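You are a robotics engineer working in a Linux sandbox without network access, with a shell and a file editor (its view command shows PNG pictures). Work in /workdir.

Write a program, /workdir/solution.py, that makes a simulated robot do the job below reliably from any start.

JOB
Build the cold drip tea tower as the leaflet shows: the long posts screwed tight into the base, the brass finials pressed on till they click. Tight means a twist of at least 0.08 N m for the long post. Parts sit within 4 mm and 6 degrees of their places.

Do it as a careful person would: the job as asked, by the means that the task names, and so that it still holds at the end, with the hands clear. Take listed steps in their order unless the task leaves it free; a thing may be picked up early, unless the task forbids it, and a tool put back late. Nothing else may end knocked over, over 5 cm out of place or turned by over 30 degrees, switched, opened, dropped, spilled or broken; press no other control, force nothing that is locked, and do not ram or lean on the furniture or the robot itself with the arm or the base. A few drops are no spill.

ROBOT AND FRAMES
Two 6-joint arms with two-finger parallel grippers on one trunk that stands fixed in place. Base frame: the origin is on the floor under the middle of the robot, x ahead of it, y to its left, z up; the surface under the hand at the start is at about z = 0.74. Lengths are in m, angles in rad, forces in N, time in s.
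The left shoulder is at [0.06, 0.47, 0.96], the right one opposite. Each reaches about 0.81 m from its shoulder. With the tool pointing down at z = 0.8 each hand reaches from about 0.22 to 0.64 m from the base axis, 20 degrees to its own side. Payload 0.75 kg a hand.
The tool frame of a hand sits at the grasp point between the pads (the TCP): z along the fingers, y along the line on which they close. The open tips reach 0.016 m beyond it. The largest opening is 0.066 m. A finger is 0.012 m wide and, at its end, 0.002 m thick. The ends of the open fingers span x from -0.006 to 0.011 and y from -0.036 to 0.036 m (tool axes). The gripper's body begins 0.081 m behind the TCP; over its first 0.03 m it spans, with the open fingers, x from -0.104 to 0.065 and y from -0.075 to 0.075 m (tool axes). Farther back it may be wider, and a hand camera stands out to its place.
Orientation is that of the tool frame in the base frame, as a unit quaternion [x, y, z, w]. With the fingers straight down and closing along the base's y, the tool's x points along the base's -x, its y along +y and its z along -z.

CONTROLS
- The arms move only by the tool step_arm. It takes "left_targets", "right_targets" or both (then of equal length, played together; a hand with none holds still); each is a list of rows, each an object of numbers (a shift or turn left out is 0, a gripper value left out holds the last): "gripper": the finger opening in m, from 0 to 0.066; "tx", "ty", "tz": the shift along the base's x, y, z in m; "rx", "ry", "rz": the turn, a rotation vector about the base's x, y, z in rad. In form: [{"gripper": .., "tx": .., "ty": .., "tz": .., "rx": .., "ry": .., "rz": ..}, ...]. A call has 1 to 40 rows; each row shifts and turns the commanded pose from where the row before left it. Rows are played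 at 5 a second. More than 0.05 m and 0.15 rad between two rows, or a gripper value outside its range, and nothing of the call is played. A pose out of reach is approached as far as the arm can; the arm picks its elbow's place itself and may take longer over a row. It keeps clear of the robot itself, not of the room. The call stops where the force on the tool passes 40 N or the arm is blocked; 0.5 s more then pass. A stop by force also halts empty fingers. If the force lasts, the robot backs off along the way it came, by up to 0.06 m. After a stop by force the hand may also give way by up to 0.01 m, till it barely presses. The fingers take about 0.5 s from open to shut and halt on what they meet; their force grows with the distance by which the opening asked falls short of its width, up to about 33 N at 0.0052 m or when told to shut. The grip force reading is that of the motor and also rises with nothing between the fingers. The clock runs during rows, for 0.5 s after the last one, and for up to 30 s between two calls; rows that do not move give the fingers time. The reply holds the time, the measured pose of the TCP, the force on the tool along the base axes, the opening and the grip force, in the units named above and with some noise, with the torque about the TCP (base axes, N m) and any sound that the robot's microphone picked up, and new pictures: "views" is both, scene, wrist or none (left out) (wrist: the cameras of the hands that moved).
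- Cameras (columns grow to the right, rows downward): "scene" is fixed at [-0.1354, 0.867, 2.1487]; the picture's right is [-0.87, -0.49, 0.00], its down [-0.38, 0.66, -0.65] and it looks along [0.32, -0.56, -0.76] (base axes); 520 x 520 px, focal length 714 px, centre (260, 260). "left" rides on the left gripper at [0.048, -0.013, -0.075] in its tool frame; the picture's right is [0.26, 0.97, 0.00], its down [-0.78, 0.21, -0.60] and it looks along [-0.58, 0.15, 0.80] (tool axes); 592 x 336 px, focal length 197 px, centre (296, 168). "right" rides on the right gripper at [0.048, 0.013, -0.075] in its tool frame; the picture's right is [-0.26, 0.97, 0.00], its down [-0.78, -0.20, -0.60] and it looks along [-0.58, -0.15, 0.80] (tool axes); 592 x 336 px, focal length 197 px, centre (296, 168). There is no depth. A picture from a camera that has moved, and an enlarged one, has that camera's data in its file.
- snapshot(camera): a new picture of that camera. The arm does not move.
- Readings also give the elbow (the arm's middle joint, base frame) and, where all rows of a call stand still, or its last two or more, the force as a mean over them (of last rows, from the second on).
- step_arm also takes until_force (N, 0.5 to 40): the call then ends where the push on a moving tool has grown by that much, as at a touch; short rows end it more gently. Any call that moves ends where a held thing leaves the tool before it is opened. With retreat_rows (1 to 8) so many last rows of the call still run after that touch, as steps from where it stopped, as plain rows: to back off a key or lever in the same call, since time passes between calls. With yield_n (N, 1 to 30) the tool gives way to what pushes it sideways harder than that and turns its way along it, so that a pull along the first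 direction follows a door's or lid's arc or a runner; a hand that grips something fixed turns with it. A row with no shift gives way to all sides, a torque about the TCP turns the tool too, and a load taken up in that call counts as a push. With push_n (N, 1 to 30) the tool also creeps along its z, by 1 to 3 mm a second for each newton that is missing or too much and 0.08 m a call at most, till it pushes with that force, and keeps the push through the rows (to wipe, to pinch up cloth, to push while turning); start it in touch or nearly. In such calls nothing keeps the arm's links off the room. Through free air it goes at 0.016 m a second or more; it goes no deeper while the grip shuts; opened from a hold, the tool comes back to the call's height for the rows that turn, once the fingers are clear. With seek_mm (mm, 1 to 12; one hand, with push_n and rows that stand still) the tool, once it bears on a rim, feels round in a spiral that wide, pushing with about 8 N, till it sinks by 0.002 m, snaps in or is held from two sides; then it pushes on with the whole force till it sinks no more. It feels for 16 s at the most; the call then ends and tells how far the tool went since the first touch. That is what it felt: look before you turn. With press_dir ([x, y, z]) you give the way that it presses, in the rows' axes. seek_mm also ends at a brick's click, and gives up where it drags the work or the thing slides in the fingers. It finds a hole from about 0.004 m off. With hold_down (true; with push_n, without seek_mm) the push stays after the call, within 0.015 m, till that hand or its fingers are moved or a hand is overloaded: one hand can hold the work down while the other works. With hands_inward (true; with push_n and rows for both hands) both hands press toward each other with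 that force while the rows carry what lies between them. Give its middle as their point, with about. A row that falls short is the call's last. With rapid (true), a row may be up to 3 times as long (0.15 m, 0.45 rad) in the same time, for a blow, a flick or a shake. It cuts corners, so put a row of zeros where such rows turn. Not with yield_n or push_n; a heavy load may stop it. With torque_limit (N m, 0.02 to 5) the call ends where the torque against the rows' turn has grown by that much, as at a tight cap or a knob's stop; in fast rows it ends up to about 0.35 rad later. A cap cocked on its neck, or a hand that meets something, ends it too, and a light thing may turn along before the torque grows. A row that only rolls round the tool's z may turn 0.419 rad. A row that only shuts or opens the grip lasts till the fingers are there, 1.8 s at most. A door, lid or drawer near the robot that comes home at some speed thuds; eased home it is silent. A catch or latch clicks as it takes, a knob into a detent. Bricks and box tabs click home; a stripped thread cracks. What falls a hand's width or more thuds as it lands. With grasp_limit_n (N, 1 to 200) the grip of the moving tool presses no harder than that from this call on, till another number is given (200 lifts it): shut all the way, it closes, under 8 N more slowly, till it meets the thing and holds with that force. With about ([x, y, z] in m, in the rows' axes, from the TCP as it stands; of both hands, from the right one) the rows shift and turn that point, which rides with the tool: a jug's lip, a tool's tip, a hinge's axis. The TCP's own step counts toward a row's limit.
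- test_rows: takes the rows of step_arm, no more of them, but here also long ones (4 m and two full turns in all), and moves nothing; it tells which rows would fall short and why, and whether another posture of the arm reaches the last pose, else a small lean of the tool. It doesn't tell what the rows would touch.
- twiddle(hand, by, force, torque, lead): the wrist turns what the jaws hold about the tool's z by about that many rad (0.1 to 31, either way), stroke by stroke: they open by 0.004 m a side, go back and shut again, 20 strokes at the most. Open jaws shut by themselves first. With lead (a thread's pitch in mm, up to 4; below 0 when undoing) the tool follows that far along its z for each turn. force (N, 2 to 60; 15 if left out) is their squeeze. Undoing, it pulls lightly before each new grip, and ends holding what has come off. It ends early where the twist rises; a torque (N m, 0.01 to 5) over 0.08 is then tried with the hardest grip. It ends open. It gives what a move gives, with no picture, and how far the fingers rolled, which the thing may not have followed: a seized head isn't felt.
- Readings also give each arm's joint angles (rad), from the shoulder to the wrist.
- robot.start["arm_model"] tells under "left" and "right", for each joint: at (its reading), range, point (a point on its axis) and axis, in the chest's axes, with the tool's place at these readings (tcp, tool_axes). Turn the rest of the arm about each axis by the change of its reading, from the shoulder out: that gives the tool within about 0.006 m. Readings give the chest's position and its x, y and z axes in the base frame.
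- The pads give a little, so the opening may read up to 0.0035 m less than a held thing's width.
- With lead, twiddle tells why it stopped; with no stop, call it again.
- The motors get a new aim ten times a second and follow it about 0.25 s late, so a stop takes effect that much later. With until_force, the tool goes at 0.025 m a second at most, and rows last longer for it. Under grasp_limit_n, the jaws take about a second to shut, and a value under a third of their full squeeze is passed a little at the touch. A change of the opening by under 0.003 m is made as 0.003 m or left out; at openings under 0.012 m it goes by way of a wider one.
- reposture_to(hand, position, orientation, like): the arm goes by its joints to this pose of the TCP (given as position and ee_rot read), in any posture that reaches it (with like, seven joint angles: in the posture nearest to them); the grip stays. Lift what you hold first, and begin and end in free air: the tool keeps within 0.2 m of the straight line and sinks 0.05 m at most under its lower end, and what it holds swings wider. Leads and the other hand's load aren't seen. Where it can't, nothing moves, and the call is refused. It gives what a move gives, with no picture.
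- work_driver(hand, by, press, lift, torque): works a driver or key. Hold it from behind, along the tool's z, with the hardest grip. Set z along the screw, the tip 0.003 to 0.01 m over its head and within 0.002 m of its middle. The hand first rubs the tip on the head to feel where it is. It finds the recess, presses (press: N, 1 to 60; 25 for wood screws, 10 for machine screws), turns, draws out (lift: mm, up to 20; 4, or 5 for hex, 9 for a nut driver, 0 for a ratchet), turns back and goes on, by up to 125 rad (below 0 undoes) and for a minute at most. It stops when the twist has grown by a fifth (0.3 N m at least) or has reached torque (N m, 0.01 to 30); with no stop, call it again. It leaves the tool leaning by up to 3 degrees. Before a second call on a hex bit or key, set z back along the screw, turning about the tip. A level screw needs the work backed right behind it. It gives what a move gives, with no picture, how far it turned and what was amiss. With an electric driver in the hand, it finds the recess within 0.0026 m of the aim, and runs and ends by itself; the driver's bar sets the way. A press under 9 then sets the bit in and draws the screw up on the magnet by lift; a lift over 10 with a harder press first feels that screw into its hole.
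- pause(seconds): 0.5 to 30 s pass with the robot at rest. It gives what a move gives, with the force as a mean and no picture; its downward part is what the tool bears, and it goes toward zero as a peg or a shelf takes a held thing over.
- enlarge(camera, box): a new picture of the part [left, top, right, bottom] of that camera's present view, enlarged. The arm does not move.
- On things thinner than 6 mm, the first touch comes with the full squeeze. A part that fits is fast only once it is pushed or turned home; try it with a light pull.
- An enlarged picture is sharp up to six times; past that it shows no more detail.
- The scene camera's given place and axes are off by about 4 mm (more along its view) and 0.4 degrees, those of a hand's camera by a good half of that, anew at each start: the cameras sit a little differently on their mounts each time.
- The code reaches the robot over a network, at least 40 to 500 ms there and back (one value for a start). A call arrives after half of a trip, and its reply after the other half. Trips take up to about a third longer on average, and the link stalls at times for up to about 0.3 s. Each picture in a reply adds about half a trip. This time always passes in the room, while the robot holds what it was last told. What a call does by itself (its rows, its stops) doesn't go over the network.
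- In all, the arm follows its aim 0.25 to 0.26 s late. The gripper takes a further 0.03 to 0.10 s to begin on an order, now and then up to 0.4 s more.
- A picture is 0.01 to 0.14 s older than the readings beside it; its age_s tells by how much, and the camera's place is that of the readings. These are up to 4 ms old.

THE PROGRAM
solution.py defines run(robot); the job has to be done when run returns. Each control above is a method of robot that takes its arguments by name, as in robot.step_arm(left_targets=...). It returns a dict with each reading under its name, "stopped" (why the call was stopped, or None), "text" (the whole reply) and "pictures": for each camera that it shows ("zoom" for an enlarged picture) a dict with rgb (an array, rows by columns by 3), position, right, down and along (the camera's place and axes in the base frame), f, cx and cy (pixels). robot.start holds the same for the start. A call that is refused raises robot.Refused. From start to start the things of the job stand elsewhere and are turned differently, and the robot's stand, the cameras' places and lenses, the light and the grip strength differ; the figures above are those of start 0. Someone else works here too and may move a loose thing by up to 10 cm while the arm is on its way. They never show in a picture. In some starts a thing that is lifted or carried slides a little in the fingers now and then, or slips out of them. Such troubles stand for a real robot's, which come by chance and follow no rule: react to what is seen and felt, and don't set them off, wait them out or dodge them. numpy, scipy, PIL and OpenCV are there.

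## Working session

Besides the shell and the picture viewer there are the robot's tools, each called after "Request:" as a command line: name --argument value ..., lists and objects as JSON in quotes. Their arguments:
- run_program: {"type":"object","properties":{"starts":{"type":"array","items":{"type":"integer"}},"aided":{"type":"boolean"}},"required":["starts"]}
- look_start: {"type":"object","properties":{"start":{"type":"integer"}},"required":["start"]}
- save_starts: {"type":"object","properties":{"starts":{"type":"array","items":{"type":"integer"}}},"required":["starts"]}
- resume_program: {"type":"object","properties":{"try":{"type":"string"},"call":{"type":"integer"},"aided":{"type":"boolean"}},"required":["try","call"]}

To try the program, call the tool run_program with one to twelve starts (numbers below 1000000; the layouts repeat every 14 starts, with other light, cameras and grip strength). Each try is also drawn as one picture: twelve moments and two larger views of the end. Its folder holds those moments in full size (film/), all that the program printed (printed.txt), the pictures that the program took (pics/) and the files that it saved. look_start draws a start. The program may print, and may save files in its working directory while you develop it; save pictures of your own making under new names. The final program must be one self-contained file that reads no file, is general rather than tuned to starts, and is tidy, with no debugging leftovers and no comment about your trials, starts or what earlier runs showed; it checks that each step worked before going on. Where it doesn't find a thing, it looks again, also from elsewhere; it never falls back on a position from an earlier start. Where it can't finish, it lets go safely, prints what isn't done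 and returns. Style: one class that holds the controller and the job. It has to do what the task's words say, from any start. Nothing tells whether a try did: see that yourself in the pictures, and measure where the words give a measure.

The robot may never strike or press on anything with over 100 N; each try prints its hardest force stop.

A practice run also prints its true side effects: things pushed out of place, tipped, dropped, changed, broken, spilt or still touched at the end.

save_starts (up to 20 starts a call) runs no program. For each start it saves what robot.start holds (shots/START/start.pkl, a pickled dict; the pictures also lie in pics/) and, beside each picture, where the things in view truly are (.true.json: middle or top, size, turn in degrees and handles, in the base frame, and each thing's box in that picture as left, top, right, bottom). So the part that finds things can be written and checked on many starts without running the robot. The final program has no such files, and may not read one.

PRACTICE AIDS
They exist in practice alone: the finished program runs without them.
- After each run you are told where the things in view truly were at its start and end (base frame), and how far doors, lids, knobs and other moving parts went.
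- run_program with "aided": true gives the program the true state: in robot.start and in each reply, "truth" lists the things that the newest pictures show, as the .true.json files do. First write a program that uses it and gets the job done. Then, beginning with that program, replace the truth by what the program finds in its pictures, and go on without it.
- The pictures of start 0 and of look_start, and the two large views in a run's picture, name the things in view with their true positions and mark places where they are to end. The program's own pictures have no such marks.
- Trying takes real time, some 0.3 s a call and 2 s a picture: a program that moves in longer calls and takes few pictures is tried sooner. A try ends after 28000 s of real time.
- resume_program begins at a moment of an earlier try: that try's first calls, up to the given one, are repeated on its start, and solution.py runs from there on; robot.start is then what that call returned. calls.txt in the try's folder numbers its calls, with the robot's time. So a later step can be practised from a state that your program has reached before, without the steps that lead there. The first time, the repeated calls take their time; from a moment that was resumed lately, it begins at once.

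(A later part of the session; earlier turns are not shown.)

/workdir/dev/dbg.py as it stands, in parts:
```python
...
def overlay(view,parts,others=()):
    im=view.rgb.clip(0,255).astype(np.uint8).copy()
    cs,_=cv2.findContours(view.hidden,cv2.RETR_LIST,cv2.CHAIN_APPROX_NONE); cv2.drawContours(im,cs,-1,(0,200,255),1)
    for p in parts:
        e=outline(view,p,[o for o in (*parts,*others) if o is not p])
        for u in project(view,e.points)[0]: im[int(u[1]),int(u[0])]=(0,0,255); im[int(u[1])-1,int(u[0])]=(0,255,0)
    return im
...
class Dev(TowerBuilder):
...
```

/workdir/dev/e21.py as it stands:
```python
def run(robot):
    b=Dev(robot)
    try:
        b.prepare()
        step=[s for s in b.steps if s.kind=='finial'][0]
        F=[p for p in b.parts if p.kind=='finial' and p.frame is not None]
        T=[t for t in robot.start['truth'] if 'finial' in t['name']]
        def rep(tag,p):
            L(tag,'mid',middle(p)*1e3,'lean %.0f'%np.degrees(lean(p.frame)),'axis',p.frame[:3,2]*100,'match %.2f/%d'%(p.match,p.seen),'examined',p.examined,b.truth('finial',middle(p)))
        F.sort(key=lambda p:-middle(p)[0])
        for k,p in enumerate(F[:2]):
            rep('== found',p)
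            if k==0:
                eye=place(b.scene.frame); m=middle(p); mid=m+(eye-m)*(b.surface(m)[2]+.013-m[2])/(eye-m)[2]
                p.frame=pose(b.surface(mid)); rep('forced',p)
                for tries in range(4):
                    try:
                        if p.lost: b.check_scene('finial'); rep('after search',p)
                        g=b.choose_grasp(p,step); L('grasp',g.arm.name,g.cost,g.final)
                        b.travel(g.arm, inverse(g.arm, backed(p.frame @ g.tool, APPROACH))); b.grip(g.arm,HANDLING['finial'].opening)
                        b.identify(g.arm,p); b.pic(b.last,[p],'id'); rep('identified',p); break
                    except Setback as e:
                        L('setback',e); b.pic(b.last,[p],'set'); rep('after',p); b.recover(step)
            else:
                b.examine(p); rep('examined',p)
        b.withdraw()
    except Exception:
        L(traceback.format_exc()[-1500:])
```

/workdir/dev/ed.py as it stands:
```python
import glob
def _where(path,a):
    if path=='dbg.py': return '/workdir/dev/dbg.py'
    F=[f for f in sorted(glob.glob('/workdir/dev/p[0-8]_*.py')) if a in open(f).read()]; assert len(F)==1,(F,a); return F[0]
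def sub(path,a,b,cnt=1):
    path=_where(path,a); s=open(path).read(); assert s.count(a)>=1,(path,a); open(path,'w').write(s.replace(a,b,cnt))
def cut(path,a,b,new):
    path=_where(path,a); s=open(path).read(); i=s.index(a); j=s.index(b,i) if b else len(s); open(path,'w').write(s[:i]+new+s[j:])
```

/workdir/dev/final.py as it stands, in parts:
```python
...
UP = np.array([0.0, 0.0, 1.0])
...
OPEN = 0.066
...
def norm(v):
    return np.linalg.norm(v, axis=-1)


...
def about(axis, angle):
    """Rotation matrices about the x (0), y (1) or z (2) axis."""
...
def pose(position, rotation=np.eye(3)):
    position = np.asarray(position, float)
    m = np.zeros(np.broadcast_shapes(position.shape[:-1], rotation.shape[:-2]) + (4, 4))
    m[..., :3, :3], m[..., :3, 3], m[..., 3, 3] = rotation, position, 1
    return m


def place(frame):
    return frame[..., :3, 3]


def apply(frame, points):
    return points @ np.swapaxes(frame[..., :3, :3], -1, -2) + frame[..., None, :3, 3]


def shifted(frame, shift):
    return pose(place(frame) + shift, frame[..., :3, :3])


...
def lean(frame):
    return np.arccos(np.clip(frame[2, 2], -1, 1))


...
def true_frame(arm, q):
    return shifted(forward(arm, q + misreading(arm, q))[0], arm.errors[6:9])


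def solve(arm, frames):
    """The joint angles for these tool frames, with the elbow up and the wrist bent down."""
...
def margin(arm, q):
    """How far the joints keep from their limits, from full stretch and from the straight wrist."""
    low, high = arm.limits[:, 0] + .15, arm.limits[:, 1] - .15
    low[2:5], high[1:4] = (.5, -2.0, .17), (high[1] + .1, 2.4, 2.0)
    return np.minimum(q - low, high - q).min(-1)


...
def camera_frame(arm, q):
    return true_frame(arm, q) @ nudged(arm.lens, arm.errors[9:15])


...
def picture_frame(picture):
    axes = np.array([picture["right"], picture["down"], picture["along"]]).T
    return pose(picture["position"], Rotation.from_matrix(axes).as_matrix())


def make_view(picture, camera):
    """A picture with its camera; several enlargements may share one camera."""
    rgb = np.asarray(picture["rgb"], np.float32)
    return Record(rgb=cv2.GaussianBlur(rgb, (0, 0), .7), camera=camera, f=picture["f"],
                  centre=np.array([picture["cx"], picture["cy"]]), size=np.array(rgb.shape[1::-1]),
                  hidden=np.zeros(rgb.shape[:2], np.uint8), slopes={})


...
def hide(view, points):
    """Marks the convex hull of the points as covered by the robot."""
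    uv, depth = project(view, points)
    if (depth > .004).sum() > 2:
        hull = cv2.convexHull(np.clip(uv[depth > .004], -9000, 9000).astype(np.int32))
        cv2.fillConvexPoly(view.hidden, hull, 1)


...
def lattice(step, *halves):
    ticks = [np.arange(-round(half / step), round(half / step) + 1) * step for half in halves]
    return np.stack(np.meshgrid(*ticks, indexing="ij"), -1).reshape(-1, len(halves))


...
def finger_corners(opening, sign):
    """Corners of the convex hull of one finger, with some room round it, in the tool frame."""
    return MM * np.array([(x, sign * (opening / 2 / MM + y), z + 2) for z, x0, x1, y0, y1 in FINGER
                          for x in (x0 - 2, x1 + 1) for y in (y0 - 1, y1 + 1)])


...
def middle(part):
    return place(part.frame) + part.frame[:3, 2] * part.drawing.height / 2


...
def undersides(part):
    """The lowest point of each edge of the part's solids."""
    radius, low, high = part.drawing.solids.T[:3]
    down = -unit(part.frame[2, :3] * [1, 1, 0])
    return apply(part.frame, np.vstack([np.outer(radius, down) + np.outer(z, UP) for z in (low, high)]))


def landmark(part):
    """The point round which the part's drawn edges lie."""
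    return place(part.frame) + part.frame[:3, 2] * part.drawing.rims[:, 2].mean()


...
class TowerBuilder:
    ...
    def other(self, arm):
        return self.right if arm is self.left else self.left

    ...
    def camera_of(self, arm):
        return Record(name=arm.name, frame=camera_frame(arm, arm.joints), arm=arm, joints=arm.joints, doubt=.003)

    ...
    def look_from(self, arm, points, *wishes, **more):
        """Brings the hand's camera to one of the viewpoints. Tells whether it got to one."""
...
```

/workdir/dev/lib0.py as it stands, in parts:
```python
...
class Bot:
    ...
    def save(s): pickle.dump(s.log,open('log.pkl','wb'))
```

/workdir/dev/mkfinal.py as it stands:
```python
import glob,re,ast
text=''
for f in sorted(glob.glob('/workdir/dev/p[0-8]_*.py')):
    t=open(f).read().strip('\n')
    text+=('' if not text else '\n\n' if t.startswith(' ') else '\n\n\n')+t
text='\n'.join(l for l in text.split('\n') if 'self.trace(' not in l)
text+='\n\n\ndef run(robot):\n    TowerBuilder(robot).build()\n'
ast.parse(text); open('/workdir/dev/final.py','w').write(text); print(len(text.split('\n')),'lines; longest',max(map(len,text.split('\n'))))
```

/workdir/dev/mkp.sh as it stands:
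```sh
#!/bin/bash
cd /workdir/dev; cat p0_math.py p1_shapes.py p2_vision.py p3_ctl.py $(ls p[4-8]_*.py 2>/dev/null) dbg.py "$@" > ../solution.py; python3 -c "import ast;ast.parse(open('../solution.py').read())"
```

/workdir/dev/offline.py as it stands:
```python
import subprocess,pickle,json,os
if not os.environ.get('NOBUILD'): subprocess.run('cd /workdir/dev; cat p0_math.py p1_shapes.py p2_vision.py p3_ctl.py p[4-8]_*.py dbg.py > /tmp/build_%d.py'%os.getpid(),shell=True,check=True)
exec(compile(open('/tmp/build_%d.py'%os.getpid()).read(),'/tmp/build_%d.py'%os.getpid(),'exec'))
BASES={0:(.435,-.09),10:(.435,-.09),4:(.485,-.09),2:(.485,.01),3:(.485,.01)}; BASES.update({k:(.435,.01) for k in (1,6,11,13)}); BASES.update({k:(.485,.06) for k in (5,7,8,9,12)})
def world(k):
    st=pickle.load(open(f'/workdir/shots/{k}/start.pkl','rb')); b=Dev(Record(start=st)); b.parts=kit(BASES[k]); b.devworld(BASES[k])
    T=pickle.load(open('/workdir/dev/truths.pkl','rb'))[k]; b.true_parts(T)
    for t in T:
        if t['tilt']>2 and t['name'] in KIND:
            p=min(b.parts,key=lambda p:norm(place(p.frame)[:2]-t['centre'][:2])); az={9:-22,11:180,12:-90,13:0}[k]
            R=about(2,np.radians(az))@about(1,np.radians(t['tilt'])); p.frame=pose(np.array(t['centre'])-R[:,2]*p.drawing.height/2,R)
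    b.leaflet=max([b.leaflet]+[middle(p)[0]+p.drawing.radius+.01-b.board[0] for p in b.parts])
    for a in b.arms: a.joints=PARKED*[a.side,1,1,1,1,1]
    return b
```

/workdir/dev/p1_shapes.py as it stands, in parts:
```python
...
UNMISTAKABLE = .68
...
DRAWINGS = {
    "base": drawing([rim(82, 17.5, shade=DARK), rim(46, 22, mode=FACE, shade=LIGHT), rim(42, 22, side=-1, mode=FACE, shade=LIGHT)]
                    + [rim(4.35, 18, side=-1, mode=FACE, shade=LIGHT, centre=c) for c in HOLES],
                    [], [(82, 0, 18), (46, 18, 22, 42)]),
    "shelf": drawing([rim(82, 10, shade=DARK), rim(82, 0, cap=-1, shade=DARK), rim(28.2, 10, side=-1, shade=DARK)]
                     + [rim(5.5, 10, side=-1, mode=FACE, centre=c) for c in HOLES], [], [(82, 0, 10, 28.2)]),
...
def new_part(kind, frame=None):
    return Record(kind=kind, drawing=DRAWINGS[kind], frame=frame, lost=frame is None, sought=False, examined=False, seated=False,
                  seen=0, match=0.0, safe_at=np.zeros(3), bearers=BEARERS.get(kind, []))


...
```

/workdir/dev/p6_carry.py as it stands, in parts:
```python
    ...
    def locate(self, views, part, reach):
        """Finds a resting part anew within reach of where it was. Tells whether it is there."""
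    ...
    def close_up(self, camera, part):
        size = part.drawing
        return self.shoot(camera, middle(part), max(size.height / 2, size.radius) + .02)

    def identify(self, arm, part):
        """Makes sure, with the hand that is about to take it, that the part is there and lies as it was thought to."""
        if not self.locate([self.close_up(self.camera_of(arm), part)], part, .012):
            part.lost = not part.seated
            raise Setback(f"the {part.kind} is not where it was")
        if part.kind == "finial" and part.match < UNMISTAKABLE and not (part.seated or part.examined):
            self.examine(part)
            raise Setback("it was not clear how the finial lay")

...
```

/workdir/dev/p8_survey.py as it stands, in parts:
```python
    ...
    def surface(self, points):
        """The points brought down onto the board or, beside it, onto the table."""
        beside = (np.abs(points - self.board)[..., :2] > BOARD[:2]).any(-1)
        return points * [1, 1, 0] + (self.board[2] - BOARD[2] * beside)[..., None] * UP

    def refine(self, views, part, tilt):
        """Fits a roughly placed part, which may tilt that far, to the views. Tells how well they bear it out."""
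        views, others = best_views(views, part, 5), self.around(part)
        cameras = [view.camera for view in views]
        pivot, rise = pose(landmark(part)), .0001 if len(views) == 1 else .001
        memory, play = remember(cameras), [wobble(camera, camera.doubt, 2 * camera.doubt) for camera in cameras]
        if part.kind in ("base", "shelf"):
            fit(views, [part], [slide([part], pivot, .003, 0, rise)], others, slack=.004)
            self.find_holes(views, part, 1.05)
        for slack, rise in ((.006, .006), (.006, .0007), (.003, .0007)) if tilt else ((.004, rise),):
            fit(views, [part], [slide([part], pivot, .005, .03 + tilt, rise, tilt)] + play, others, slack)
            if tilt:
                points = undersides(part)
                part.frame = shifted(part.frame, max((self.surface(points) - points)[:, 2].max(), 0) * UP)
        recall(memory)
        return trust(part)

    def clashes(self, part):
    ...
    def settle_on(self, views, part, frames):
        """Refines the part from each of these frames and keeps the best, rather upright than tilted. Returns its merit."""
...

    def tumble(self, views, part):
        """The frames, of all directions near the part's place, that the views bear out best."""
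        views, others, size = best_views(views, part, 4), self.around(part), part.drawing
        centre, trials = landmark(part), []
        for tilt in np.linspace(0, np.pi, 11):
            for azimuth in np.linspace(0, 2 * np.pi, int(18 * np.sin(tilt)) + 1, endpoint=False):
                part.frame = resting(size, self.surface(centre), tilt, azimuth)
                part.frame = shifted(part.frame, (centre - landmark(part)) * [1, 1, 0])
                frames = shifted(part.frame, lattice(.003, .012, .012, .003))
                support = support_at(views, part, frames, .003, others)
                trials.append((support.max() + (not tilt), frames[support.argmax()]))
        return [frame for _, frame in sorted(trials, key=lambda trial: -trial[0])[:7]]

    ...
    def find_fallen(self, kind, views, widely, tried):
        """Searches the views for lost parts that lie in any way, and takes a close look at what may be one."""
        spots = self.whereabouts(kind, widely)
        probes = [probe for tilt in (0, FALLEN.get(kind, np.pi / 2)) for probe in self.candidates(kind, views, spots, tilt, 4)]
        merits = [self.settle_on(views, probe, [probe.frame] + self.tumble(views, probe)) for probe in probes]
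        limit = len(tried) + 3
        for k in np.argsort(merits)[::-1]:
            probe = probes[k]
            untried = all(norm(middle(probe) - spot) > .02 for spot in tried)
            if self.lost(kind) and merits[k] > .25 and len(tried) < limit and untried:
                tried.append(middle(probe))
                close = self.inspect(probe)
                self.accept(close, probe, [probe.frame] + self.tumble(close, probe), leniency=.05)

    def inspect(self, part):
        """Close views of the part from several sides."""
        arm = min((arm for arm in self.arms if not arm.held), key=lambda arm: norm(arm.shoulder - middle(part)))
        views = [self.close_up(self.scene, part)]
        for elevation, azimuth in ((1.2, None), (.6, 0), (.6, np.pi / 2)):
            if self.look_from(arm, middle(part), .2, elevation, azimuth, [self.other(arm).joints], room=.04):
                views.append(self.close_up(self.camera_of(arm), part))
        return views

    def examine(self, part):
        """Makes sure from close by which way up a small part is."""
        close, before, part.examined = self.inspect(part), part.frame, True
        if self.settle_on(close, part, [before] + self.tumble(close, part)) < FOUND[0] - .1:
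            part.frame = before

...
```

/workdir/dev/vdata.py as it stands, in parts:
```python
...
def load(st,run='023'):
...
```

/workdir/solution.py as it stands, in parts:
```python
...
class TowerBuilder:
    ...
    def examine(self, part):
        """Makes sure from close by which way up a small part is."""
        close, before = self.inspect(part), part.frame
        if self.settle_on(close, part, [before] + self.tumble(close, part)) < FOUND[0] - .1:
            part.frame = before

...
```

View /tmp/m.png

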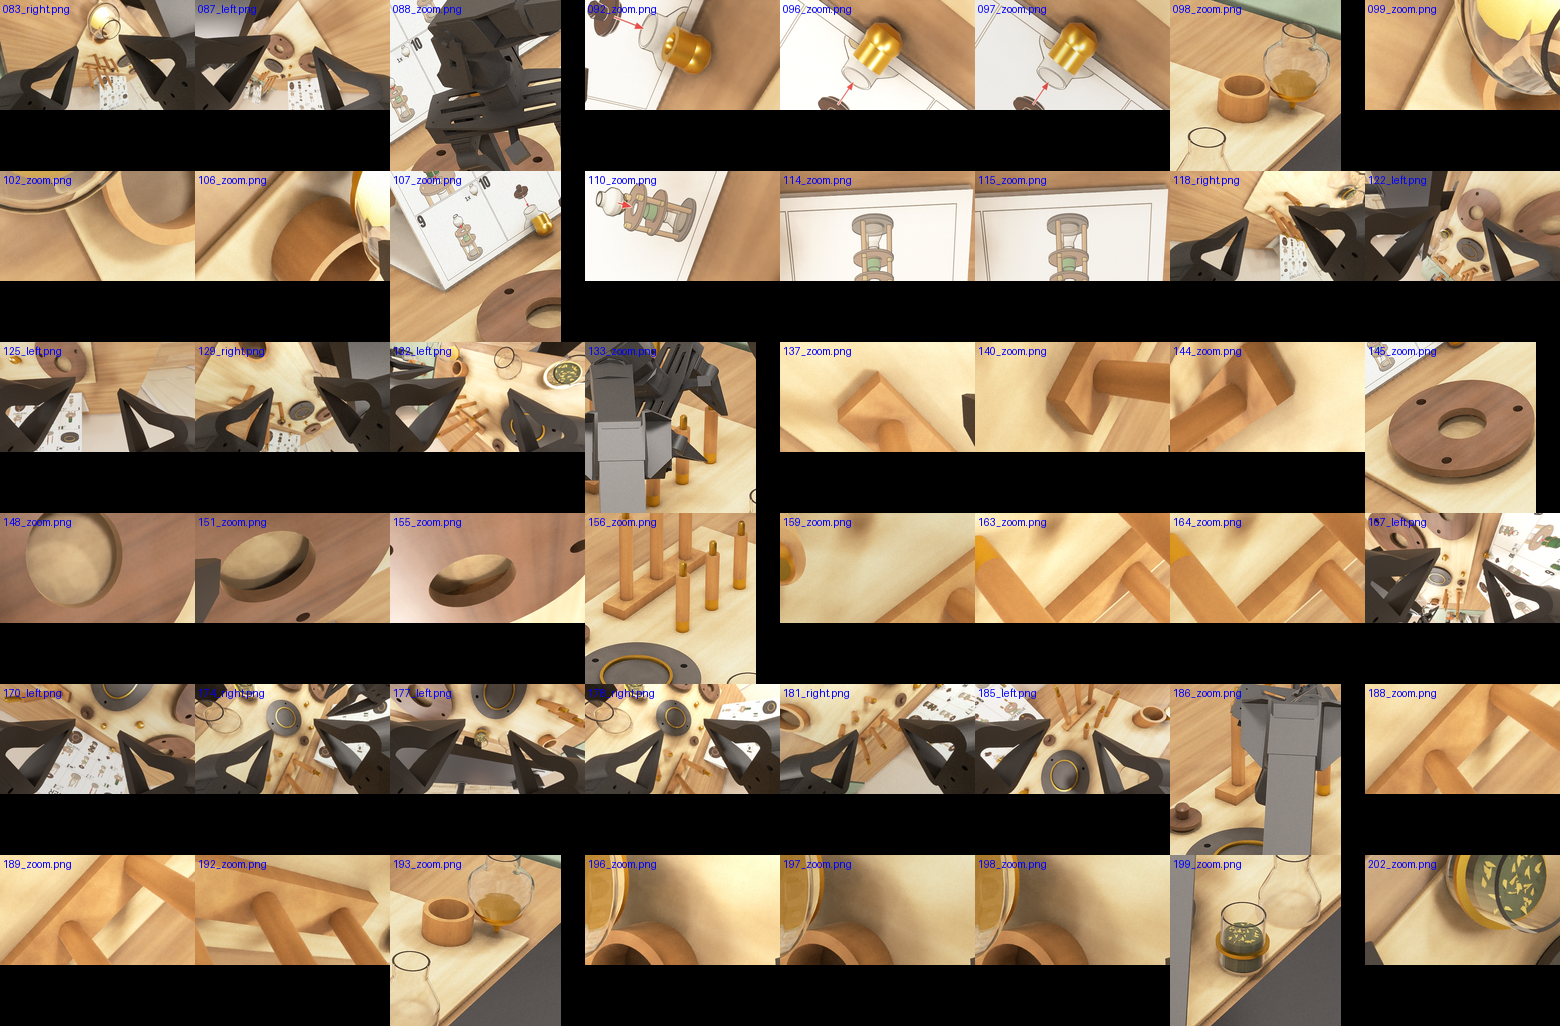

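```bash
cd /workdir/dev; cat > t_dome.py <<'E'
exec(open('repro.py').read())
Dev.trace=lambda *a:None
np.set_printoptions(precision=1,suppress=True)
def world(run):
    R='/workdir/runs/'+run; ck=sorted(glob.glob(R+'/ck_*.pkl'))[0]
    b=Dev.__new__(Dev); b.__dict__.update(pickle.load(open(ck,'rb'))); b.R=R
    for p in b.parts+b.fixtures: p.drawing=DRAWINGS[p.kind]
    return b
def pic(b,n):
    f=glob.glob(b.R+'/pics/%03d_*.json'%n)[0]; d=json.load(open(f)); d['rgb']=np.array(Image.open(f[:-4]+'png').convert('RGB')); return d
def hview(b,n,arm=None):
    d=pic(b,n); F=picture_frame(d); arm=arm or b.left
    q=solve(arm,F@np.linalg.inv(arm.lens))
    v=make_view(d,Record(name=arm.name,frame=camera_frame(arm,q),arm=arm,joints=q,doubt=.003))
    for s in (1,-1): hide(v,apply(true_frame(arm,q),finger_corners(OPEN,s)))
    return v
def aimed(v):
    eye=place(v.camera.frame); ray=v.camera.frame[:3,:3]@np.r_[(v.size/2-v.centre)/v.f,1]; return eye+ray*(.753-eye[2])/ray[2]
if __name__=='__main__':
  for run,ns in (('038_start109',(92,96,97)),('038_start81',(91,94,95))):
    b=world(run); V=[hview(b,n) for n in ns]
    for p in b.parts:
        if p.kind=='finial' and p.frame is not None and p.frame[0,3]>.65: p.lost=True
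    print(run,[aimed(v)*1e3 for v in V],b.board)
    c=aimed(V[0])
    for off in ([0,0],[-.006,0],[-.012,0],[.006,0],[0,.008],[0,-.008]):
        p=new_part('finial',pose(b.surface(c+[*off,0]))); t=time.process_time(); T=b.tumble(V,p); t=time.process_time()-t
        m=b.settle_on(V,p,[pose(b.surface(c+[*off,0]))]+T)
        print(off,'merit %.2f'%m,middle(p)*1e3,'lean %.0f'%np.degrees(lean(p.frame)),'%.2f/%d'%(p.match,p.seen),'cpu %.1f'%t,[int(np.degrees(lean(f))) for f in T])
E
python3 t_dome.py
```

```text
038_start109 [array([671.5, 185.8, 753. ]), array([670.9, 184.1, 753. ]), array([671.1, 184.1, 753. ])] [0.4 0.  0.8]
[0, 0] merit 0.50 [669.2 182.8 752.9] lean 108 0.68/115 cpu 1.4 [0, 108, 90, 18, 72, 90, 162]
[-0.006, 0] merit 0.50 [669.2 182.8 752.9] lean 108 0.68/115 cpu 1.4 [0, 108, 90, 18, 72, 90, 162]
[-0.012, 0] merit 0.49 [669.5 182.8 753. ] lean 109 0.66/116 cpu 1.4 [0, 90, 108, 90, 18, 72, 162]
[0.006, 0] merit 0.49 [669.6 182.9 753. ] lean 108 0.67/115 cpu 1.4 [0, 108, 90, 18, 90, 36, 72]
[0, 0.008] merit 0.50 [673.  182.8 753.9] lean 143 0.67/129 cpu 1.4 [0, 108, 18, 90, 90, 144, 72]
[0, -0.008] merit 0.49 [672.8 182.6 753.9] lean 143 0.66/129 cpu 1.3 [0, 90, 144, 72, 108, 18, 18]
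038_start81 [array([686.4, 183.2, 753. ]), array([688.7, 181.5, 753. ]), array([688.9, 181.5, 753. ])] [0.4 0.  0.8]
[0, 0] merit 0.53 [685.9 181.7 753.4] lean 0 0.62/109 cpu 1.3 [0, 72, 90, 108, 18, 90, 54]
[-0.006, 0] merit 0.51 [671.1 181.5 753.9] lean 143 0.67/137 cpu 1.4 [0, 72, 108, 18, 90, 162, 54]
[-0.012, 0] merit 0.51 [671.1 181.5 753.9] lean 143 0.67/137 cpu 1.4 [0, 72, 108, 162, 54, 18, 162]
[0.006, 0] merit 0.44 [688.8 181.1 755.4] lean 0 0.52/109 cpu 1.3 [0, 180, 18, 18, 18, 90, 90]
[0, 0.008] merit 0.45 [663.  182.  754.7] lean 67 0.64/97 cpu 1.3 [0, 90, 72, 90, 18, 126, 72]
[0, -0.008] merit 0.50 [682.8 181.6 755.7] lean 0 0.59/109 cpu 1.3 [0, 108, 90, 72, 180, 90, 18]
```

```bash
cd /workdir/dev; cat > t_dome2.py <<'E'
exec(open('t_dome.py').read().split("if __name__")[0])
ims=[]
for run,ns in (('038_start109',(92,96)),('038_start81',(91,94))):
    b=world(run); V=[hview(b,n) for n in ns]
    for p in b.parts:
        if p.kind=='finial' and p.frame is not None and p.frame[0,3]>.65: p.lost=True
    R=about(2,np.pi-.03)@about(1,np.radians(143)); 
    for v in V:
        p=new_part('finial',pose(np.array([.670,.183,.7535])-.013*R[:,2],R)); ims.append(overlay(v,[p]))
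        ok=b.locate([v],p,.012); print(run,ok,'%.2f/%d'%(p.match,p.seen),middle(p)*1e3,place(v.camera.frame)*1e3); ims.append(overlay(v,[p]))
    p=new_part('finial',pose(np.array([.670,.183,.7535])-.013*R[:,2],R)); print('refine',b.refine(V,p,.1),p.match,middle(p)*1e3,p.frame[:3,2]*100)
Image.fromarray(np.vstack([np.hstack(ims[:2]),np.hstack(ims[2:4]),np.hstack(ims[4:6]),np.hstack(ims[6:])])).save('/tmp/m.png')
E
python3 t_dome2.py
```

```text
038_start109 True 0.96/53 [671.4 183.4 748.3] [574.8 143.6 921.7]
038_start109 True 0.83/42 [671.4 182.4 747.3] [493.4 174.3 872.5]
refine 0.6306306306306306 0.7692307692307693 [672.9 183.1 753.9] [-60.1   2.3 -79.9]
038_start81 True 0.96/53 [670.3 183.6 747.1] [619.3 163.4 937.1]
038_start81 True 0.76/42 [669.2 180.6 749. ] [508.8 183.2 880.2]
refine 0.6 0.7263157894736842 [669.8 182.5 754. ] [-60.5   2.5 -79.6]
```

View /tmp/m.png

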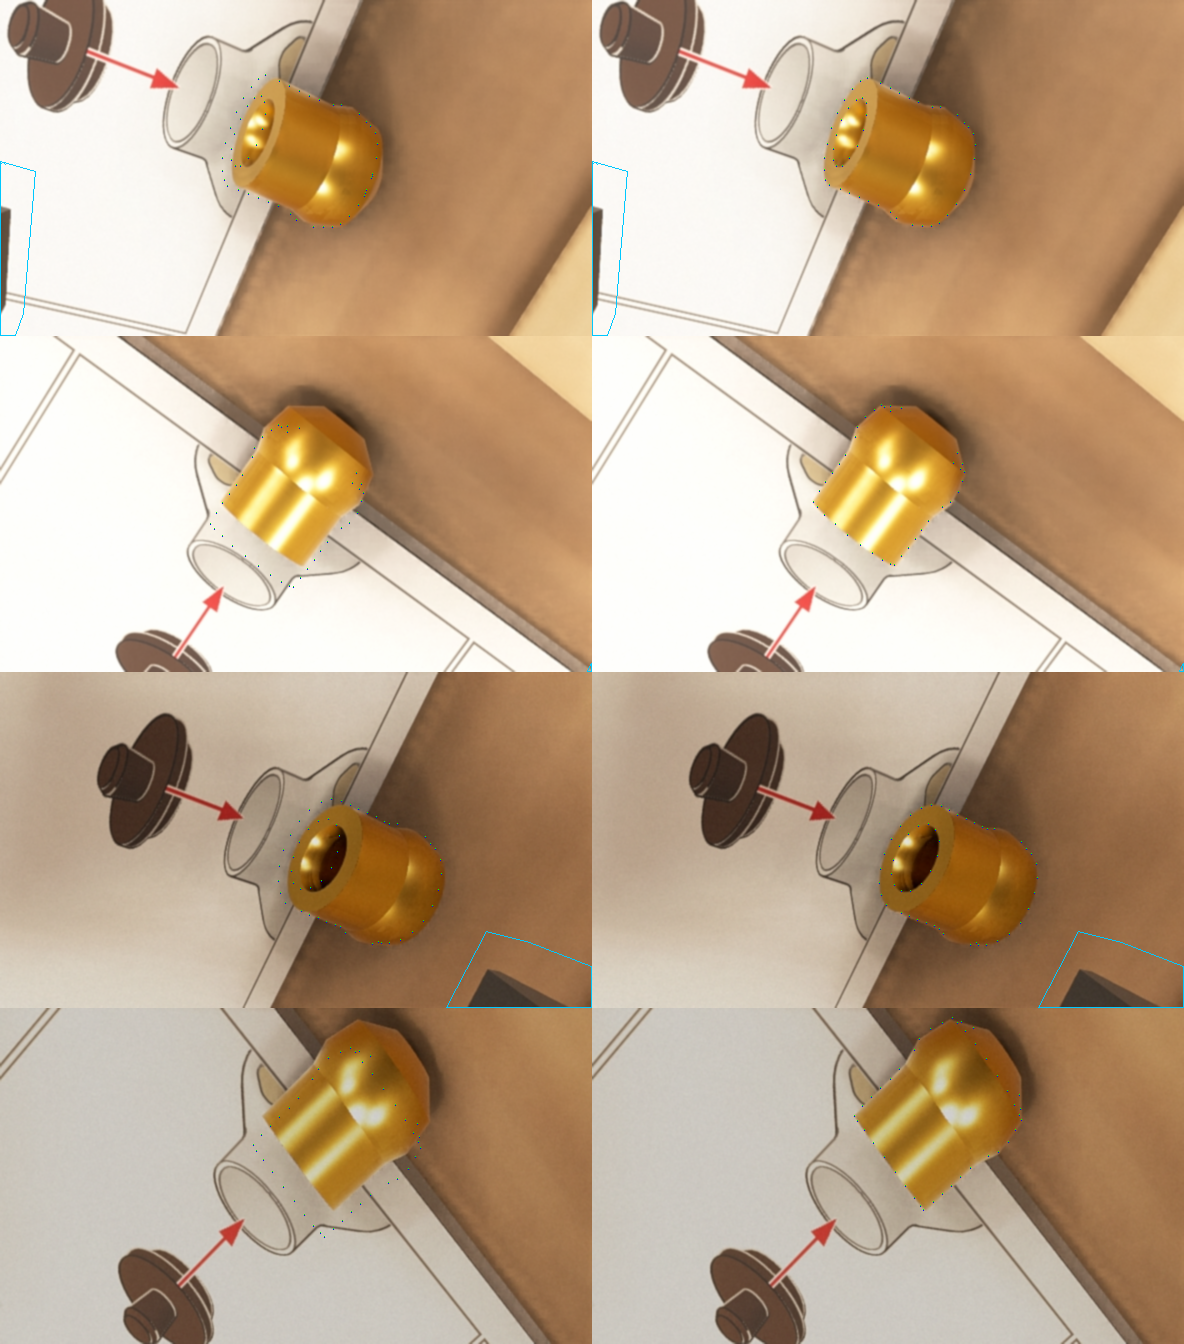

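```bash
cd /workdir/dev; python3 - <<'E'
from ed import *
sub('','''                points = undersides(part)
                part.frame = shifted(part.frame, max((self.surface(points) - points)[:, 2].max(), 0) * UP)
''','''                points = undersides(part)
                lift = max((self.surface(points) - points)[:, 2].max(), 0) * UP
                for thing in [part] + [camera for camera in cameras if camera.doubt > .001]:
                    thing.frame = shifted(thing.frame, lift)
''')
sub('','''    def tumble(self, views, part):
        """The frames, of all directions near the part's place, that the views bear out best."""''','''    def tumble(self, views, part, reach):
        """The part's frame and those, of all directions within reach of its place, that the views bear out best."""''')
sub('','''        centre, trials = landmark(part), []''','''        centre, trials = landmark(part), [(np.inf, part.frame)]''')
sub('','''lattice(.003, .012, .012, .003))''','''lattice(.003, reach, reach, reach / 3))''')
sub('','''key=lambda trial: -trial[0])[:7]]''','''key=lambda trial: -trial[0])[:8]]''')
sub('','''[probe.frame] + self.tumble(views, probe))''','''self.tumble(views, probe, .012))''')
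sub('','''[probe.frame] + self.tumble(close, probe), leniency''','''self.tumble(close, probe, .018), leniency''')
sub('','''[before] + self.tumble(close, part))''','''self.tumble(close, part, .018))''')
E
grep -n "tumble" p*.py; for s in 95 25 107 93; do echo $s; ls ../runs/038_start$s/pics/*.png | sed 's/.*\///' | tail -n +24 | tr '\n' ' '; echo; done
cat > t_dome3.py <<'E'
exec(open('t_dome.py').read().split("if __name__")[0])
def sview(b,n): return make_view(pic(b,n),b.scene)
for run,ns in (('038_start109',(92,96)),('038_start81',(91,94))):
    b=world(run); V=[hview(b,n) for n in ns]
    for p in b.parts:
        if p.kind=='finial' and p.frame is not None and p.frame[0,3]>.65: p.lost=True
    c=aimed(V[0]); print(run)
    for off in ([0,0],[-.006,0],[-.012,0],[.006,0],[0,.008],[0,-.008]):
        p=new_part('finial',pose(b.surface(c+[*off,0]))); t=time.process_time(); T=b.tumble(V,p,.018); t=time.process_time()-t
        m=b.settle_on(V,p,T)
        print(off,'merit %.2f'%m,middle(p)*1e3,'lean %.0f'%np.degrees(lean(p.frame)),'%.2f/%d'%(p.match,p.seen),'cpu %.1f'%t,[int(np.degrees(lean(f))) for f in T])
E
python3 t_dome3.py
```

```text
p8_survey.py:53:    def tumble(self, views, part, reach):
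p8_survey.py:118:        merits = [self.settle_on(views, probe, self.tumble(views, probe, .012)) for probe in probes]
p8_survey.py:126:                self.accept(close, probe, self.tumble(close, probe, .018), leniency=.05)
p8_survey.py:140:        if self.settle_on(close, part, self.tumble(close, part, .018)) < FOUND[0] - .1:
95
084_right.png 088_left.png 089_zoom.png 093_zoom.png 097_zoom.png 098_zoom.png 099_scene.png 100_scene.png 104_zoom.png 105_zoom.png 109_zoom.png 113_zoom.png 117_zoom.png 118_scene.png 126_zoom.png 127_scene.png 128_scene.png 129_zoom.png 133_zoom.png 136_zoom.png 140_zoom.png 141_scene.png 
25
084_right.png 087_left.png 088_zoom.png 092_zoom.png 096_zoom.png 097_zoom.png 098_scene.png 099_scene.png 103_zoom.png 104_zoom.png 108_zoom.png 112_zoom.png 115_zoom.png 116_scene.png 124_zoom.png 125_scene.png 126_scene.png 127_zoom.png 131_zoom.png 134_zoom.png 138_zoom.png 139_scene.png 
107
081_scene.png 082_scene.png 086_zoom.png 087_scene.png 090_zoom.png 099_zoom.png 101_zoom.png 102_zoom.png 103_zoom.png 106_left.png 107_left.png 109_zoom.png 111_zoom.png 114_zoom.png 115_zoom.png 116_scene.png 121_zoom.png 122_scene.png 123_scene.png 124_zoom.png 128_zoom.png 132_zoom.png 135_zoom.png 136_scene.png 
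93
083_left.png 087_left.png 088_zoom.png 092_zoom.png 096_zoom.png 097_zoom.png 098_scene.png 099_scene.png 103_zoom.png 104_scene.png 107_zoom.png 116_zoom.png 117_zoom.png 118_zoom.png 119_zoom.png 124_left.png 127_left.png 128_zoom.png 132_zoom.png 135_zoom.png 139_zoom.png 140_scene.png 145_zoom.png 146_scene.png 147_scene.png 148_zoom.png 152_zoom.png 155_zoom.png 159_zoom.png 160_scene.png 
038_start109
[0, 0] merit 0.69 [671.6 183.  753.9] lean 143 0.93/95 cpu 2.3 [0, 0, 108, 90, 36, 162, 18, 72]
[-0.006, 0] merit 0.69 [671.6 183.  753.9] lean 143 0.93/95 cpu 2.2 [0, 0, 108, 90, 36, 162, 18, 72]
[-0.012, 0] merit 0.69 [671.6 183.  753.9] lean 143 0.93/95 cpu 2.2 [0, 0, 90, 108, 36, 162, 18, 72]
[0.006, 0] merit 0.69 [671.6 183.  753.9] lean 143 0.93/95 cpu 2.5 [0, 0, 108, 90, 162, 18, 36, 144]
[0, 0.008] merit 0.69 [671.6 182.8 753.9] lean 142 0.93/95 cpu 2.4 [0, 0, 90, 108, 144, 18, 90, 36]
[0, -0.008] merit 0.69 [671.1 182.7 753.9] lean 142 0.94/95 cpu 2.4 [0, 0, 90, 108, 36, 144, 18, 18]
038_start81
[0, 0] merit 0.70 [670.3 182.5 753.9] lean 143 0.95/95 cpu 2.5 [0, 0, 72, 90, 54, 36, 144, 18]
[-0.006, 0] merit 0.70 [670.3 182.5 753.9] lean 143 0.95/95 cpu 2.4 [0, 0, 72, 54, 90, 36, 144, 162]
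[-0.012, 0] merit 0.70 [670.3 182.5 753.9] lean 143 0.95/95 cpu 2.3 [0, 0, 72, 54, 90, 36, 144, 162]
[0.006, 0] merit 0.70 [670.8 182.4 753.9] lean 143 0.95/95 cpu 2.3 [0, 0, 72, 90, 72, 144, 54, 126]
[0, 0.008] merit 0.70 [670.2 182.3 753.9] lean 143 0.95/95 cpu 2.3 [0, 0, 90, 126, 144, 36, 108, 36]
[0, -0.008] merit 0.69 [670.3 182.1 753.9] lean 143 0.93/95 cpu 2.3 [0, 0, 72, 162, 54, 144, 90, 36]
```

```bash
cd /workdir/dev; cat ../runs/038_start109/pics/099_zoom.json; echo; python3 - <<'E'
from ed import *
cut('','''        views = [self.close_up(self.scene, part)]
        for elevation''','''    def examine(self''','''        views, azimuth = [self.close_up(self.scene, part)], None
        for elevation in (1.2, .6, .6):
            if self.look_from(arm, middle(part), .2, elevation, azimuth, [self.other(arm).joints], room=.04):
                views.append(self.close_up(self.camera_of(arm), part))
                azimuth = np.arctan2(*(place(views[-1].camera.frame) - middle(part))[1::-1]) + np.pi / 2
        return views

''')
sub('','''part.match < UNMISTAKABLE and not (part.seated or part.examined):''','''part.match < UNMISTAKABLE and part.examined < 2 and not part.seated:''')
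sub('','''        close, before, part.examined = self.inspect(part), part.frame, True
''','''        close, before = self.inspect(part), part.frame
        part.examined += 1
''')
sub('','''examined=False''','''examined=0''')
E
cat > t_dome4.py <<'E'
exec(open('t_dome.py').read().split("if __name__")[0])
def anyview(b,n):
    d=pic(b,n)
    if d['position'][2]>1.8: return None
    F=picture_frame(d)
    arms=[a for a in b.arms if margin(a,solve(a,F@np.linalg.inv(a.lens)))>-.06]
    return d,arms
S=[('109','junk',(99,102,106)),('109','junk',(110,114,115)),('109','junk',(137,140,144)),('109','junk',(148,151,155)),('109','junk',(159,163,164)),('109','junk',(188,189,192)),('109','junk',(196,197,198)),('109','junk',(202,206,209)),
('109','up',(222,225,228)),('81','up',(109,113,116)),('95','up',(133,136,140)),('25','up',(131,134,138)),('107','up',(128,132,135)),('93','up',(152,155,159)),
('107','side',(111,114,115)),('93','side',(92,96,97)),('93','side',(132,135,139)),('95','dome',(93,97,98)),('95','dome',(109,113,117)),('25','dome',(92,96,97)),('25','dome',(108,112,115))]
for s,what,ns in S[int(sys.argv[1])::2]:
    b=world('038_start'+s); v0=hview(b,ns[0]); c=aimed(v0); arm=min(b.arms,key=lambda a:norm(a.shoulder-c))
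    V=[hview(b,n,arm) for n in ns]; c=np.mean([aimed(v) for v in V],0)
    for p in b.parts:
        if p.kind=='finial' and p.frame is not None and norm(middle(p)-c)<.04: p.lost=True
    out=[]
    for off in ([0,0],[.007,-.005]):
        p=new_part('finial',pose(b.surface(c+[*off,0]))); m=b.settle_on(V,p,b.tumble(V,p,.018))
        out.append('merit %.2f %s lean %.0f %.2f/%d'%(m,middle(p)*1e3,np.degrees(lean(p.frame)),p.match,p.seen))
    print(s,what,arm.name,*out,sep=' | ',flush=True)
E
(python3 t_dome4.py 0 > /tmp/o0 2>&1 & python3 t_dome4.py 1 > /tmp/o1 2>&1; wait); cat /tmp/o0 /tmp/o1 | sort -t'|' -k2,2
```

```text
{"position": [0.2816, -0.4858, 1.0085], "right": [-0.6196, 0.7507, 0.229], "down": [0.6541, 0.3325, 0.6795], "along": [0.4339, 0.5709, -0.697], "f": 1180.0, "cx": 451.0, "cy": 619.6, "age_s": 0.099}
25 | dome | left | merit 0.74 [669.1 183.7 753.9] lean 142 0.93/137 | merit 0.75 [668.6 183.8 753.9] lean 143 0.95/137
25 | dome | left | merit 0.75 [667.4 183.2 753.9] lean 142 0.94/150 | merit 0.75 [667.4 183.4 753.9] lean 142 0.94/150
95 | dome | left | merit 0.73 [670.1 181.4 754. ] lean 142 0.93/137 | merit 0.74 [670.2 181.5 754. ] lean 142 0.93/137
95 | dome | left | merit 0.76 [669.7 181.5 753.9] lean 142 0.95/150 | merit 0.77 [669.7 181.3 753.9] lean 142 0.96/150
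109 | junk | left | merit 0.18 [518.6 328.3 762.1] lean 97 0.32/101 | merit 0.17 [528.9 320.8 756.6] lean 0 0.20/88
109 | junk | left | merit 0.24 [433.2  29.7 793.7] lean 105 0.38/108 | merit 0.11 [442.3  25.6 776.2] lean 77 0.24/84
109 | junk | left | merit 0.27 [283.1  48.4 766.6] lean 23 0.58/31 | merit 0.27 [297.1  44.2 762.9] lean 0 0.45/29
109 | junk | left | merit 0.32 [438.6  -2.4 782.2] lean 89 0.56/52 | merit 0.31 [450.6 -26.9 781.3] lean 94 0.48/86
109 | junk | left | merit 0.48 [708.2 288.1 753.4] lean 167 0.63/159 | merit 0.50 [712.3 287.7 756.8] lean 30 0.67/119
109 | junk | right | merit 0.25 [ 360.  -385.8  772.9] lean 73 0.40/106 | merit 0.22 [ 356.6 -387.1  767.2] lean 56 0.35/102
109 | junk | right | merit 0.27 [ 322.3 -318.6  772.6] lean 128 0.42/92 | merit 0.34 [ 325.3 -318.9  766.7] lean 46 0.61/46
109 | junk | right | merit 0.34 [ 579.8 -293.4  762.9] lean 101 0.57/58 | merit 0.32 [ 577.7 -292.9  757.4] lean 0 0.47/45
107 | side | left | merit 0.73 [708.2 204.2 752.2] lean 87 0.91/163 | merit 0.75 [708.  204.1 752.1] lean 87 0.93/163
93 | side | left | merit 0.65 [706.7 200.  751.2] lean 87 0.82/163 | merit 0.64 [706.4 199.8 751.2] lean 87 0.81/163
93 | side | left | merit 0.75 [707.7 203.9 751.5] lean 87 0.93/163 | merit 0.75 [707.7 204.  751.5] lean 87 0.93/163
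107 | up | left | merit 0.74 [633.  101.2 765.5] lean 0 0.88/113 | merit 0.74 [633.1 101.3 765.5] lean 0 0.88/113
109 | up | left | merit 0.78 [491.9 158.7 757.4] lean 0 0.93/109 | merit 0.78 [491.6 158.4 757.4] lean 0 0.93/109
25 | up | left | merit 0.74 [576.9  61.6 759.6] lean 0 0.87/109 | merit 0.74 [576.6  61.3 759.7] lean 0 0.88/109
81 | up | left | merit 0.70 [578.7  61.7 757.1] lean 0 0.82/113 | merit 0.71 [578.8  61.8 757.1] lean 0 0.83/113
93 | up | left | merit 0.75 [634.6 101.1 763.1] lean 0 0.89/109 | merit 0.74 [634.5 100.9 765.4] lean 0 0.88/109
95 | up | left | merit 0.75 [579.3  60.1 757.1] lean 0 0.89/109 | merit 0.76 [579.5  60.2 757.1] lean 0 0.90/109
```

```bash
cd /workdir/dev; cat t_fall.py; echo ------; cat t_fall2.py; echo -----; cat t_globe.py | head -30
```

```text
exec(open('/workdir/dev/repro.py').read())
kind,tilt=sys.argv[1],float(sys.argv[2]); run=sys.argv[3] if len(sys.argv)>3 else '029_start64'
cks=sorted(int(f.split('_')[-1][:-4]) for f in glob.glob('/workdir/runs/%s/ck_*.pkl'%run))
for ck in cks:
    b=state(run,ck); step=[s for s in b.steps if not s.done][0]
    if step.kind==kind: break
part=[p for p in b.loose() if p.kind==kind][0]; home=place(part.frame); rng=np.random.default_rng(1); n=0
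for _ in range(300):
    spot=b.surface(home+rng.normal(0,.05,3)); part.frame=resting(part.drawing,spot,tilt,rng.uniform(0,6.3)); B=part.drawing.balls
    if b.room_gaps(apply(part.frame,B[:,:3])+.01*UP,B[:,3],[part]).min()<.002: continue
    t=time.time(); g=b.choose_grasp(part,step); T=part.frame@g.tool; T2=g.goal@g.spin@g.tool
    print(kind,tilt,middle(part)*1e3,'az %.1f'%np.arctan2(*part.frame[1::-1,2]),g.arm.name,'cost %.1f'%g.cost,'tilt %.2f>%.2f'%(np.arccos(-T[2,2]),np.arccos(-T2[2,2])),g.final,'h %.0f'%((g.tool[2,3])*1e3),'%.0fs'%(time.time()-t),flush=True); n+=1
    if n==5: break
------
exec(open('/workdir/dev/repro.py').read())
kind,tilt=sys.argv[1],float(sys.argv[2]); run='029_start64'
cks=sorted(int(f.split('_')[-1][:-4]) for f in glob.glob('/workdir/runs/%s/ck_*.pkl'%run))
for ck in cks:
    b=state(run,ck); step=[s for s in b.steps if not s.done][0]
    if step.kind==kind: break
part=[p for p in b.loose() if p.kind==kind][0]; home=place(part.frame); rng=np.random.default_rng(1); n=0
end=b.site(part,b.seat_of(step),HANDLING[kind].rise); nw=2*len(TILTS)
print('tilts',TILTS); print('end',end.costs.min((2,3))[:,-nw:].reshape(2,-1,2).min(2))
for _ in range(300):
    spot=b.surface(home+rng.normal(0,.07,3)); part.frame=resting(part.drawing,spot,tilt,rng.uniform(0,6.3)); B=part.drawing.balls
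    if b.room_gaps(apply(part.frame,B[:,:3])+.01*UP,B[:,3],[part]).min()<.002: continue
    s=b.site(part,part.frame,LIFT); print(middle(part)*1e3,s.costs.min((2,3))[:,-nw:].reshape(2,-1,2).min(2))
    T=part.frame@HANDLING[kind].tools[-nw:][2*17,:]; k=T[:,2,2].argmin(); arm=b.right; q=inverse(arm,T[k]); c,r=arm_balls(arm,q,HANDLING[kind].opening); g=b.room_gaps(c,r,[part]); print('  vertical',T[k,2,2],margin(arm,q),g.argmin(),g.min()*1e3,c[g.argmin()]*1e3,gap_to(part,c,r).min()*1e3)
    n+=1
    if n==5: break
-----
exec(open('/workdir/dev/offline.py').read())
import sys,__main__
k=sys.argv[1]
P,F,V,T=pickle.load(open(f'/workdir/runs/026_start{k}/G.pkl','rb'))
for t in T:
    if t['name'] in('water globe','tea flask','globe lid'): print(t)
for i,v in enumerate(V):
    v.rgb=v.rgb.astype(np.float32); p=[p for p in P if p.kind==v.tag][0]; d=place(v.camera.frame)-middle(p)
    print(i,v.tag,v.rgb.shape,'f %.0f dist %.3f el %.2f'%(v.f,norm(d),np.arcsin(d[2]/norm(d))))
    Image.fromarray(overlay(v,[p])).save('/tmp/g%s_%02d.png'%(k,i))
```

```bash
cd /workdir/dev; python3 - <<'E'
from ed import *
sub('','''                lift = max((self.surface(points) - points)[:, 2].max(), 0) * UP
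                for thing in [part] + [camera for camera in cameras if camera.doubt > .001]:
                    thing.frame = shifted(thing.frame, lift)
''','''                sunk = max((self.surface(points) - points)[:, 2].max(), 0)
                part.frame = shifted(part.frame, sunk * UP)
                for camera in cameras:
                    camera.frame = shifted(camera.frame, min(sunk, 2 * camera.doubt) * UP)
''')
sub('','''        """Fits a roughly placed part, which may tilt that far, to the views. Tells how well they bear it out."""''','''        """Fits a roughly placed part, which may tilt that far, to the views. Tells how well they bear it out.

        Where the part seems sunk into the table, the cameras are taken to be that much higher, within their doubt.
        """''')
E
(python3 t_dome4.py 0 > /tmp/o0 2>&1 & python3 t_dome4.py 1 > /tmp/o1 2>&1; wait); cat /tmp/o0 /tmp/o1 | sort -t'|' -k2,2 | cut -c1-150; python3 t_dome3.py | cut -c1-80; python3 mkfinal.py; sed -i 's/for k,p in enumerate(F\[:2\])/for k,p in enumerate(F[:1])/; s/range(4)/range(5)/' e21.py; bash mkp.sh e21.py
```

```text
25 | dome | left | merit 0.75 [667.4 183.2 753.9] lean 142 0.94/150 | merit 0.76 [667.5 183.3 753.9] lean 142 0.95/150
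25 | dome | left | merit 0.75 [669.1 183.7 753.9] lean 142 0.95/137 | merit 0.75 [668.6 183.8 753.9] lean 143 0.95/137
95 | dome | left | merit 0.73 [670.1 181.4 753.9] lean 142 0.93/137 | merit 0.73 [670.2 181.6 753.9] lean 142 0.93/137
95 | dome | left | merit 0.77 [669.7 181.5 753.9] lean 142 0.96/150 | merit 0.77 [669.8 181.3 753.9] lean 142 0.96/150
109 | junk | left | merit 0.18 [518.6 328.3 762.1] lean 97 0.32/101 | merit 0.17 [528.9 320.8 756.6] lean 0 0.20/88
109 | junk | left | merit 0.24 [433.2  29.7 793.7] lean 105 0.38/108 | merit 0.11 [442.3  25.6 776.2] lean 77 0.24/84
109 | junk | left | merit 0.27 [258.9  50.  788.8] lean 84 0.65/23 | merit 0.27 [297.1  44.2 762.9] lean 0 0.45/29
109 | junk | left | merit 0.32 [438.6  -2.4 782.2] lean 89 0.56/52 | merit 0.31 [450.6 -26.9 781.3] lean 94 0.48/86
109 | junk | left | merit 0.44 [705.4 287.7 755.1] lean 14 0.61/117 | merit 0.45 [705.6 287.7 755.1] lean 14 0.62/117
109 | junk | right | merit 0.25 [ 360.  -385.8  772.9] lean 73 0.40/106 | merit 0.22 [ 356.6 -387.1  767.2] lean 56 0.35/102
109 | junk | right | merit 0.27 [ 322.3 -318.6  772.6] lean 128 0.42/92 | merit 0.34 [ 325.3 -318.9  766.7] lean 46 0.61/46
109 | junk | right | merit 0.34 [ 579.8 -293.4  762.9] lean 101 0.57/58 | merit 0.32 [ 577.7 -292.9  757.4] lean 0 0.47/45
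107 | side | left | merit 0.73 [708.2 204.2 752.2] lean 87 0.91/163 | merit 0.75 [708.  204.1 752.1] lean 87 0.93/163
93 | side | left | merit 0.65 [706.7 200.1 751.2] lean 87 0.82/163 | merit 0.65 [706.4 199.8 751.2] lean 87 0.82/163
93 | side | left | merit 0.75 [707.7 203.9 751.5] lean 87 0.93/163 | merit 0.75 [707.7 204.  751.5] lean 87 0.93/163
107 | up | left | merit 0.74 [633.  101.2 765.5] lean 0 0.88/113 | merit 0.74 [633.1 101.3 765.5] lean 0 0.88/113
109 | up | left | merit 0.78 [491.9 158.7 757.4] lean 0 0.93/109 | merit 0.78 [491.6 158.4 757.4] lean 0 0.93/109
25 | up | left | merit 0.74 [576.9  61.6 759.6] lean 0 0.87/109 | merit 0.74 [576.6  61.3 759.7] lean 0 0.88/109
81 | up | left | merit 0.70 [578.7  61.7 757.1] lean 0 0.82/113 | merit 0.71 [578.8  61.8 757.1] lean 0 0.83/113
93 | up | left | merit 0.75 [634.6 101.1 763.1] lean 0 0.89/109 | merit 0.74 [634.5 100.9 765.4] lean 0 0.88/109
95 | up | left | merit 0.75 [579.3  60.1 757.1] lean 0 0.89/109 | merit 0.76 [579.5  60.2 757.1] lean 0 0.90/109
038_start109
[0, 0] merit 0.68 [671.6 183.  753.9] lean 143 0.92/95 cpu 2.4 [0, 0, 108, 90, 3
[-0.006, 0] merit 0.68 [671.6 183.  753.9] lean 143 0.92/95 cpu 2.3 [0, 0, 108, 
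[-0.012, 0] merit 0.68 [671.6 183.  753.9] lean 143 0.92/95 cpu 2.3 [0, 0, 90, 1
[0.006, 0] merit 0.68 [671.6 183.  753.9] lean 143 0.92/95 cpu 2.3 [0, 0, 108, 9
[0, 0.008] merit 0.69 [671.6 182.9 753.9] lean 142 0.93/95 cpu 2.3 [0, 0, 90, 10
[0, -0.008] merit 0.69 [671.1 182.7 753.9] lean 142 0.94/95 cpu 2.3 [0, 0, 90, 1
038_start81
[0, 0] merit 0.69 [670.2 182.5 753.9] lean 143 0.94/95 cpu 2.4 [0, 0, 72, 90, 54
[-0.006, 0] merit 0.69 [670.2 182.5 753.9] lean 143 0.94/95 cpu 2.5 [0, 0, 72, 5
[-0.012, 0] merit 0.69 [670.2 182.5 753.9] lean 143 0.94/95 cpu 2.5 [0, 0, 72, 5
[0.006, 0] merit 0.70 [670.8 182.4 753.9] lean 143 0.95/95 cpu 2.5 [0, 0, 72, 90
[0, 0.008] merit 0.70 [670.2 182.3 753.9] lean 143 0.95/95 cpu 2.5 [0, 0, 90, 12
[0, -0.008] merit 0.69 [670.3 182.1 753.9] lean 143 0.93/95 cpu 2.5 [0, 0, 72, 1
2121 lines; longest 132
```

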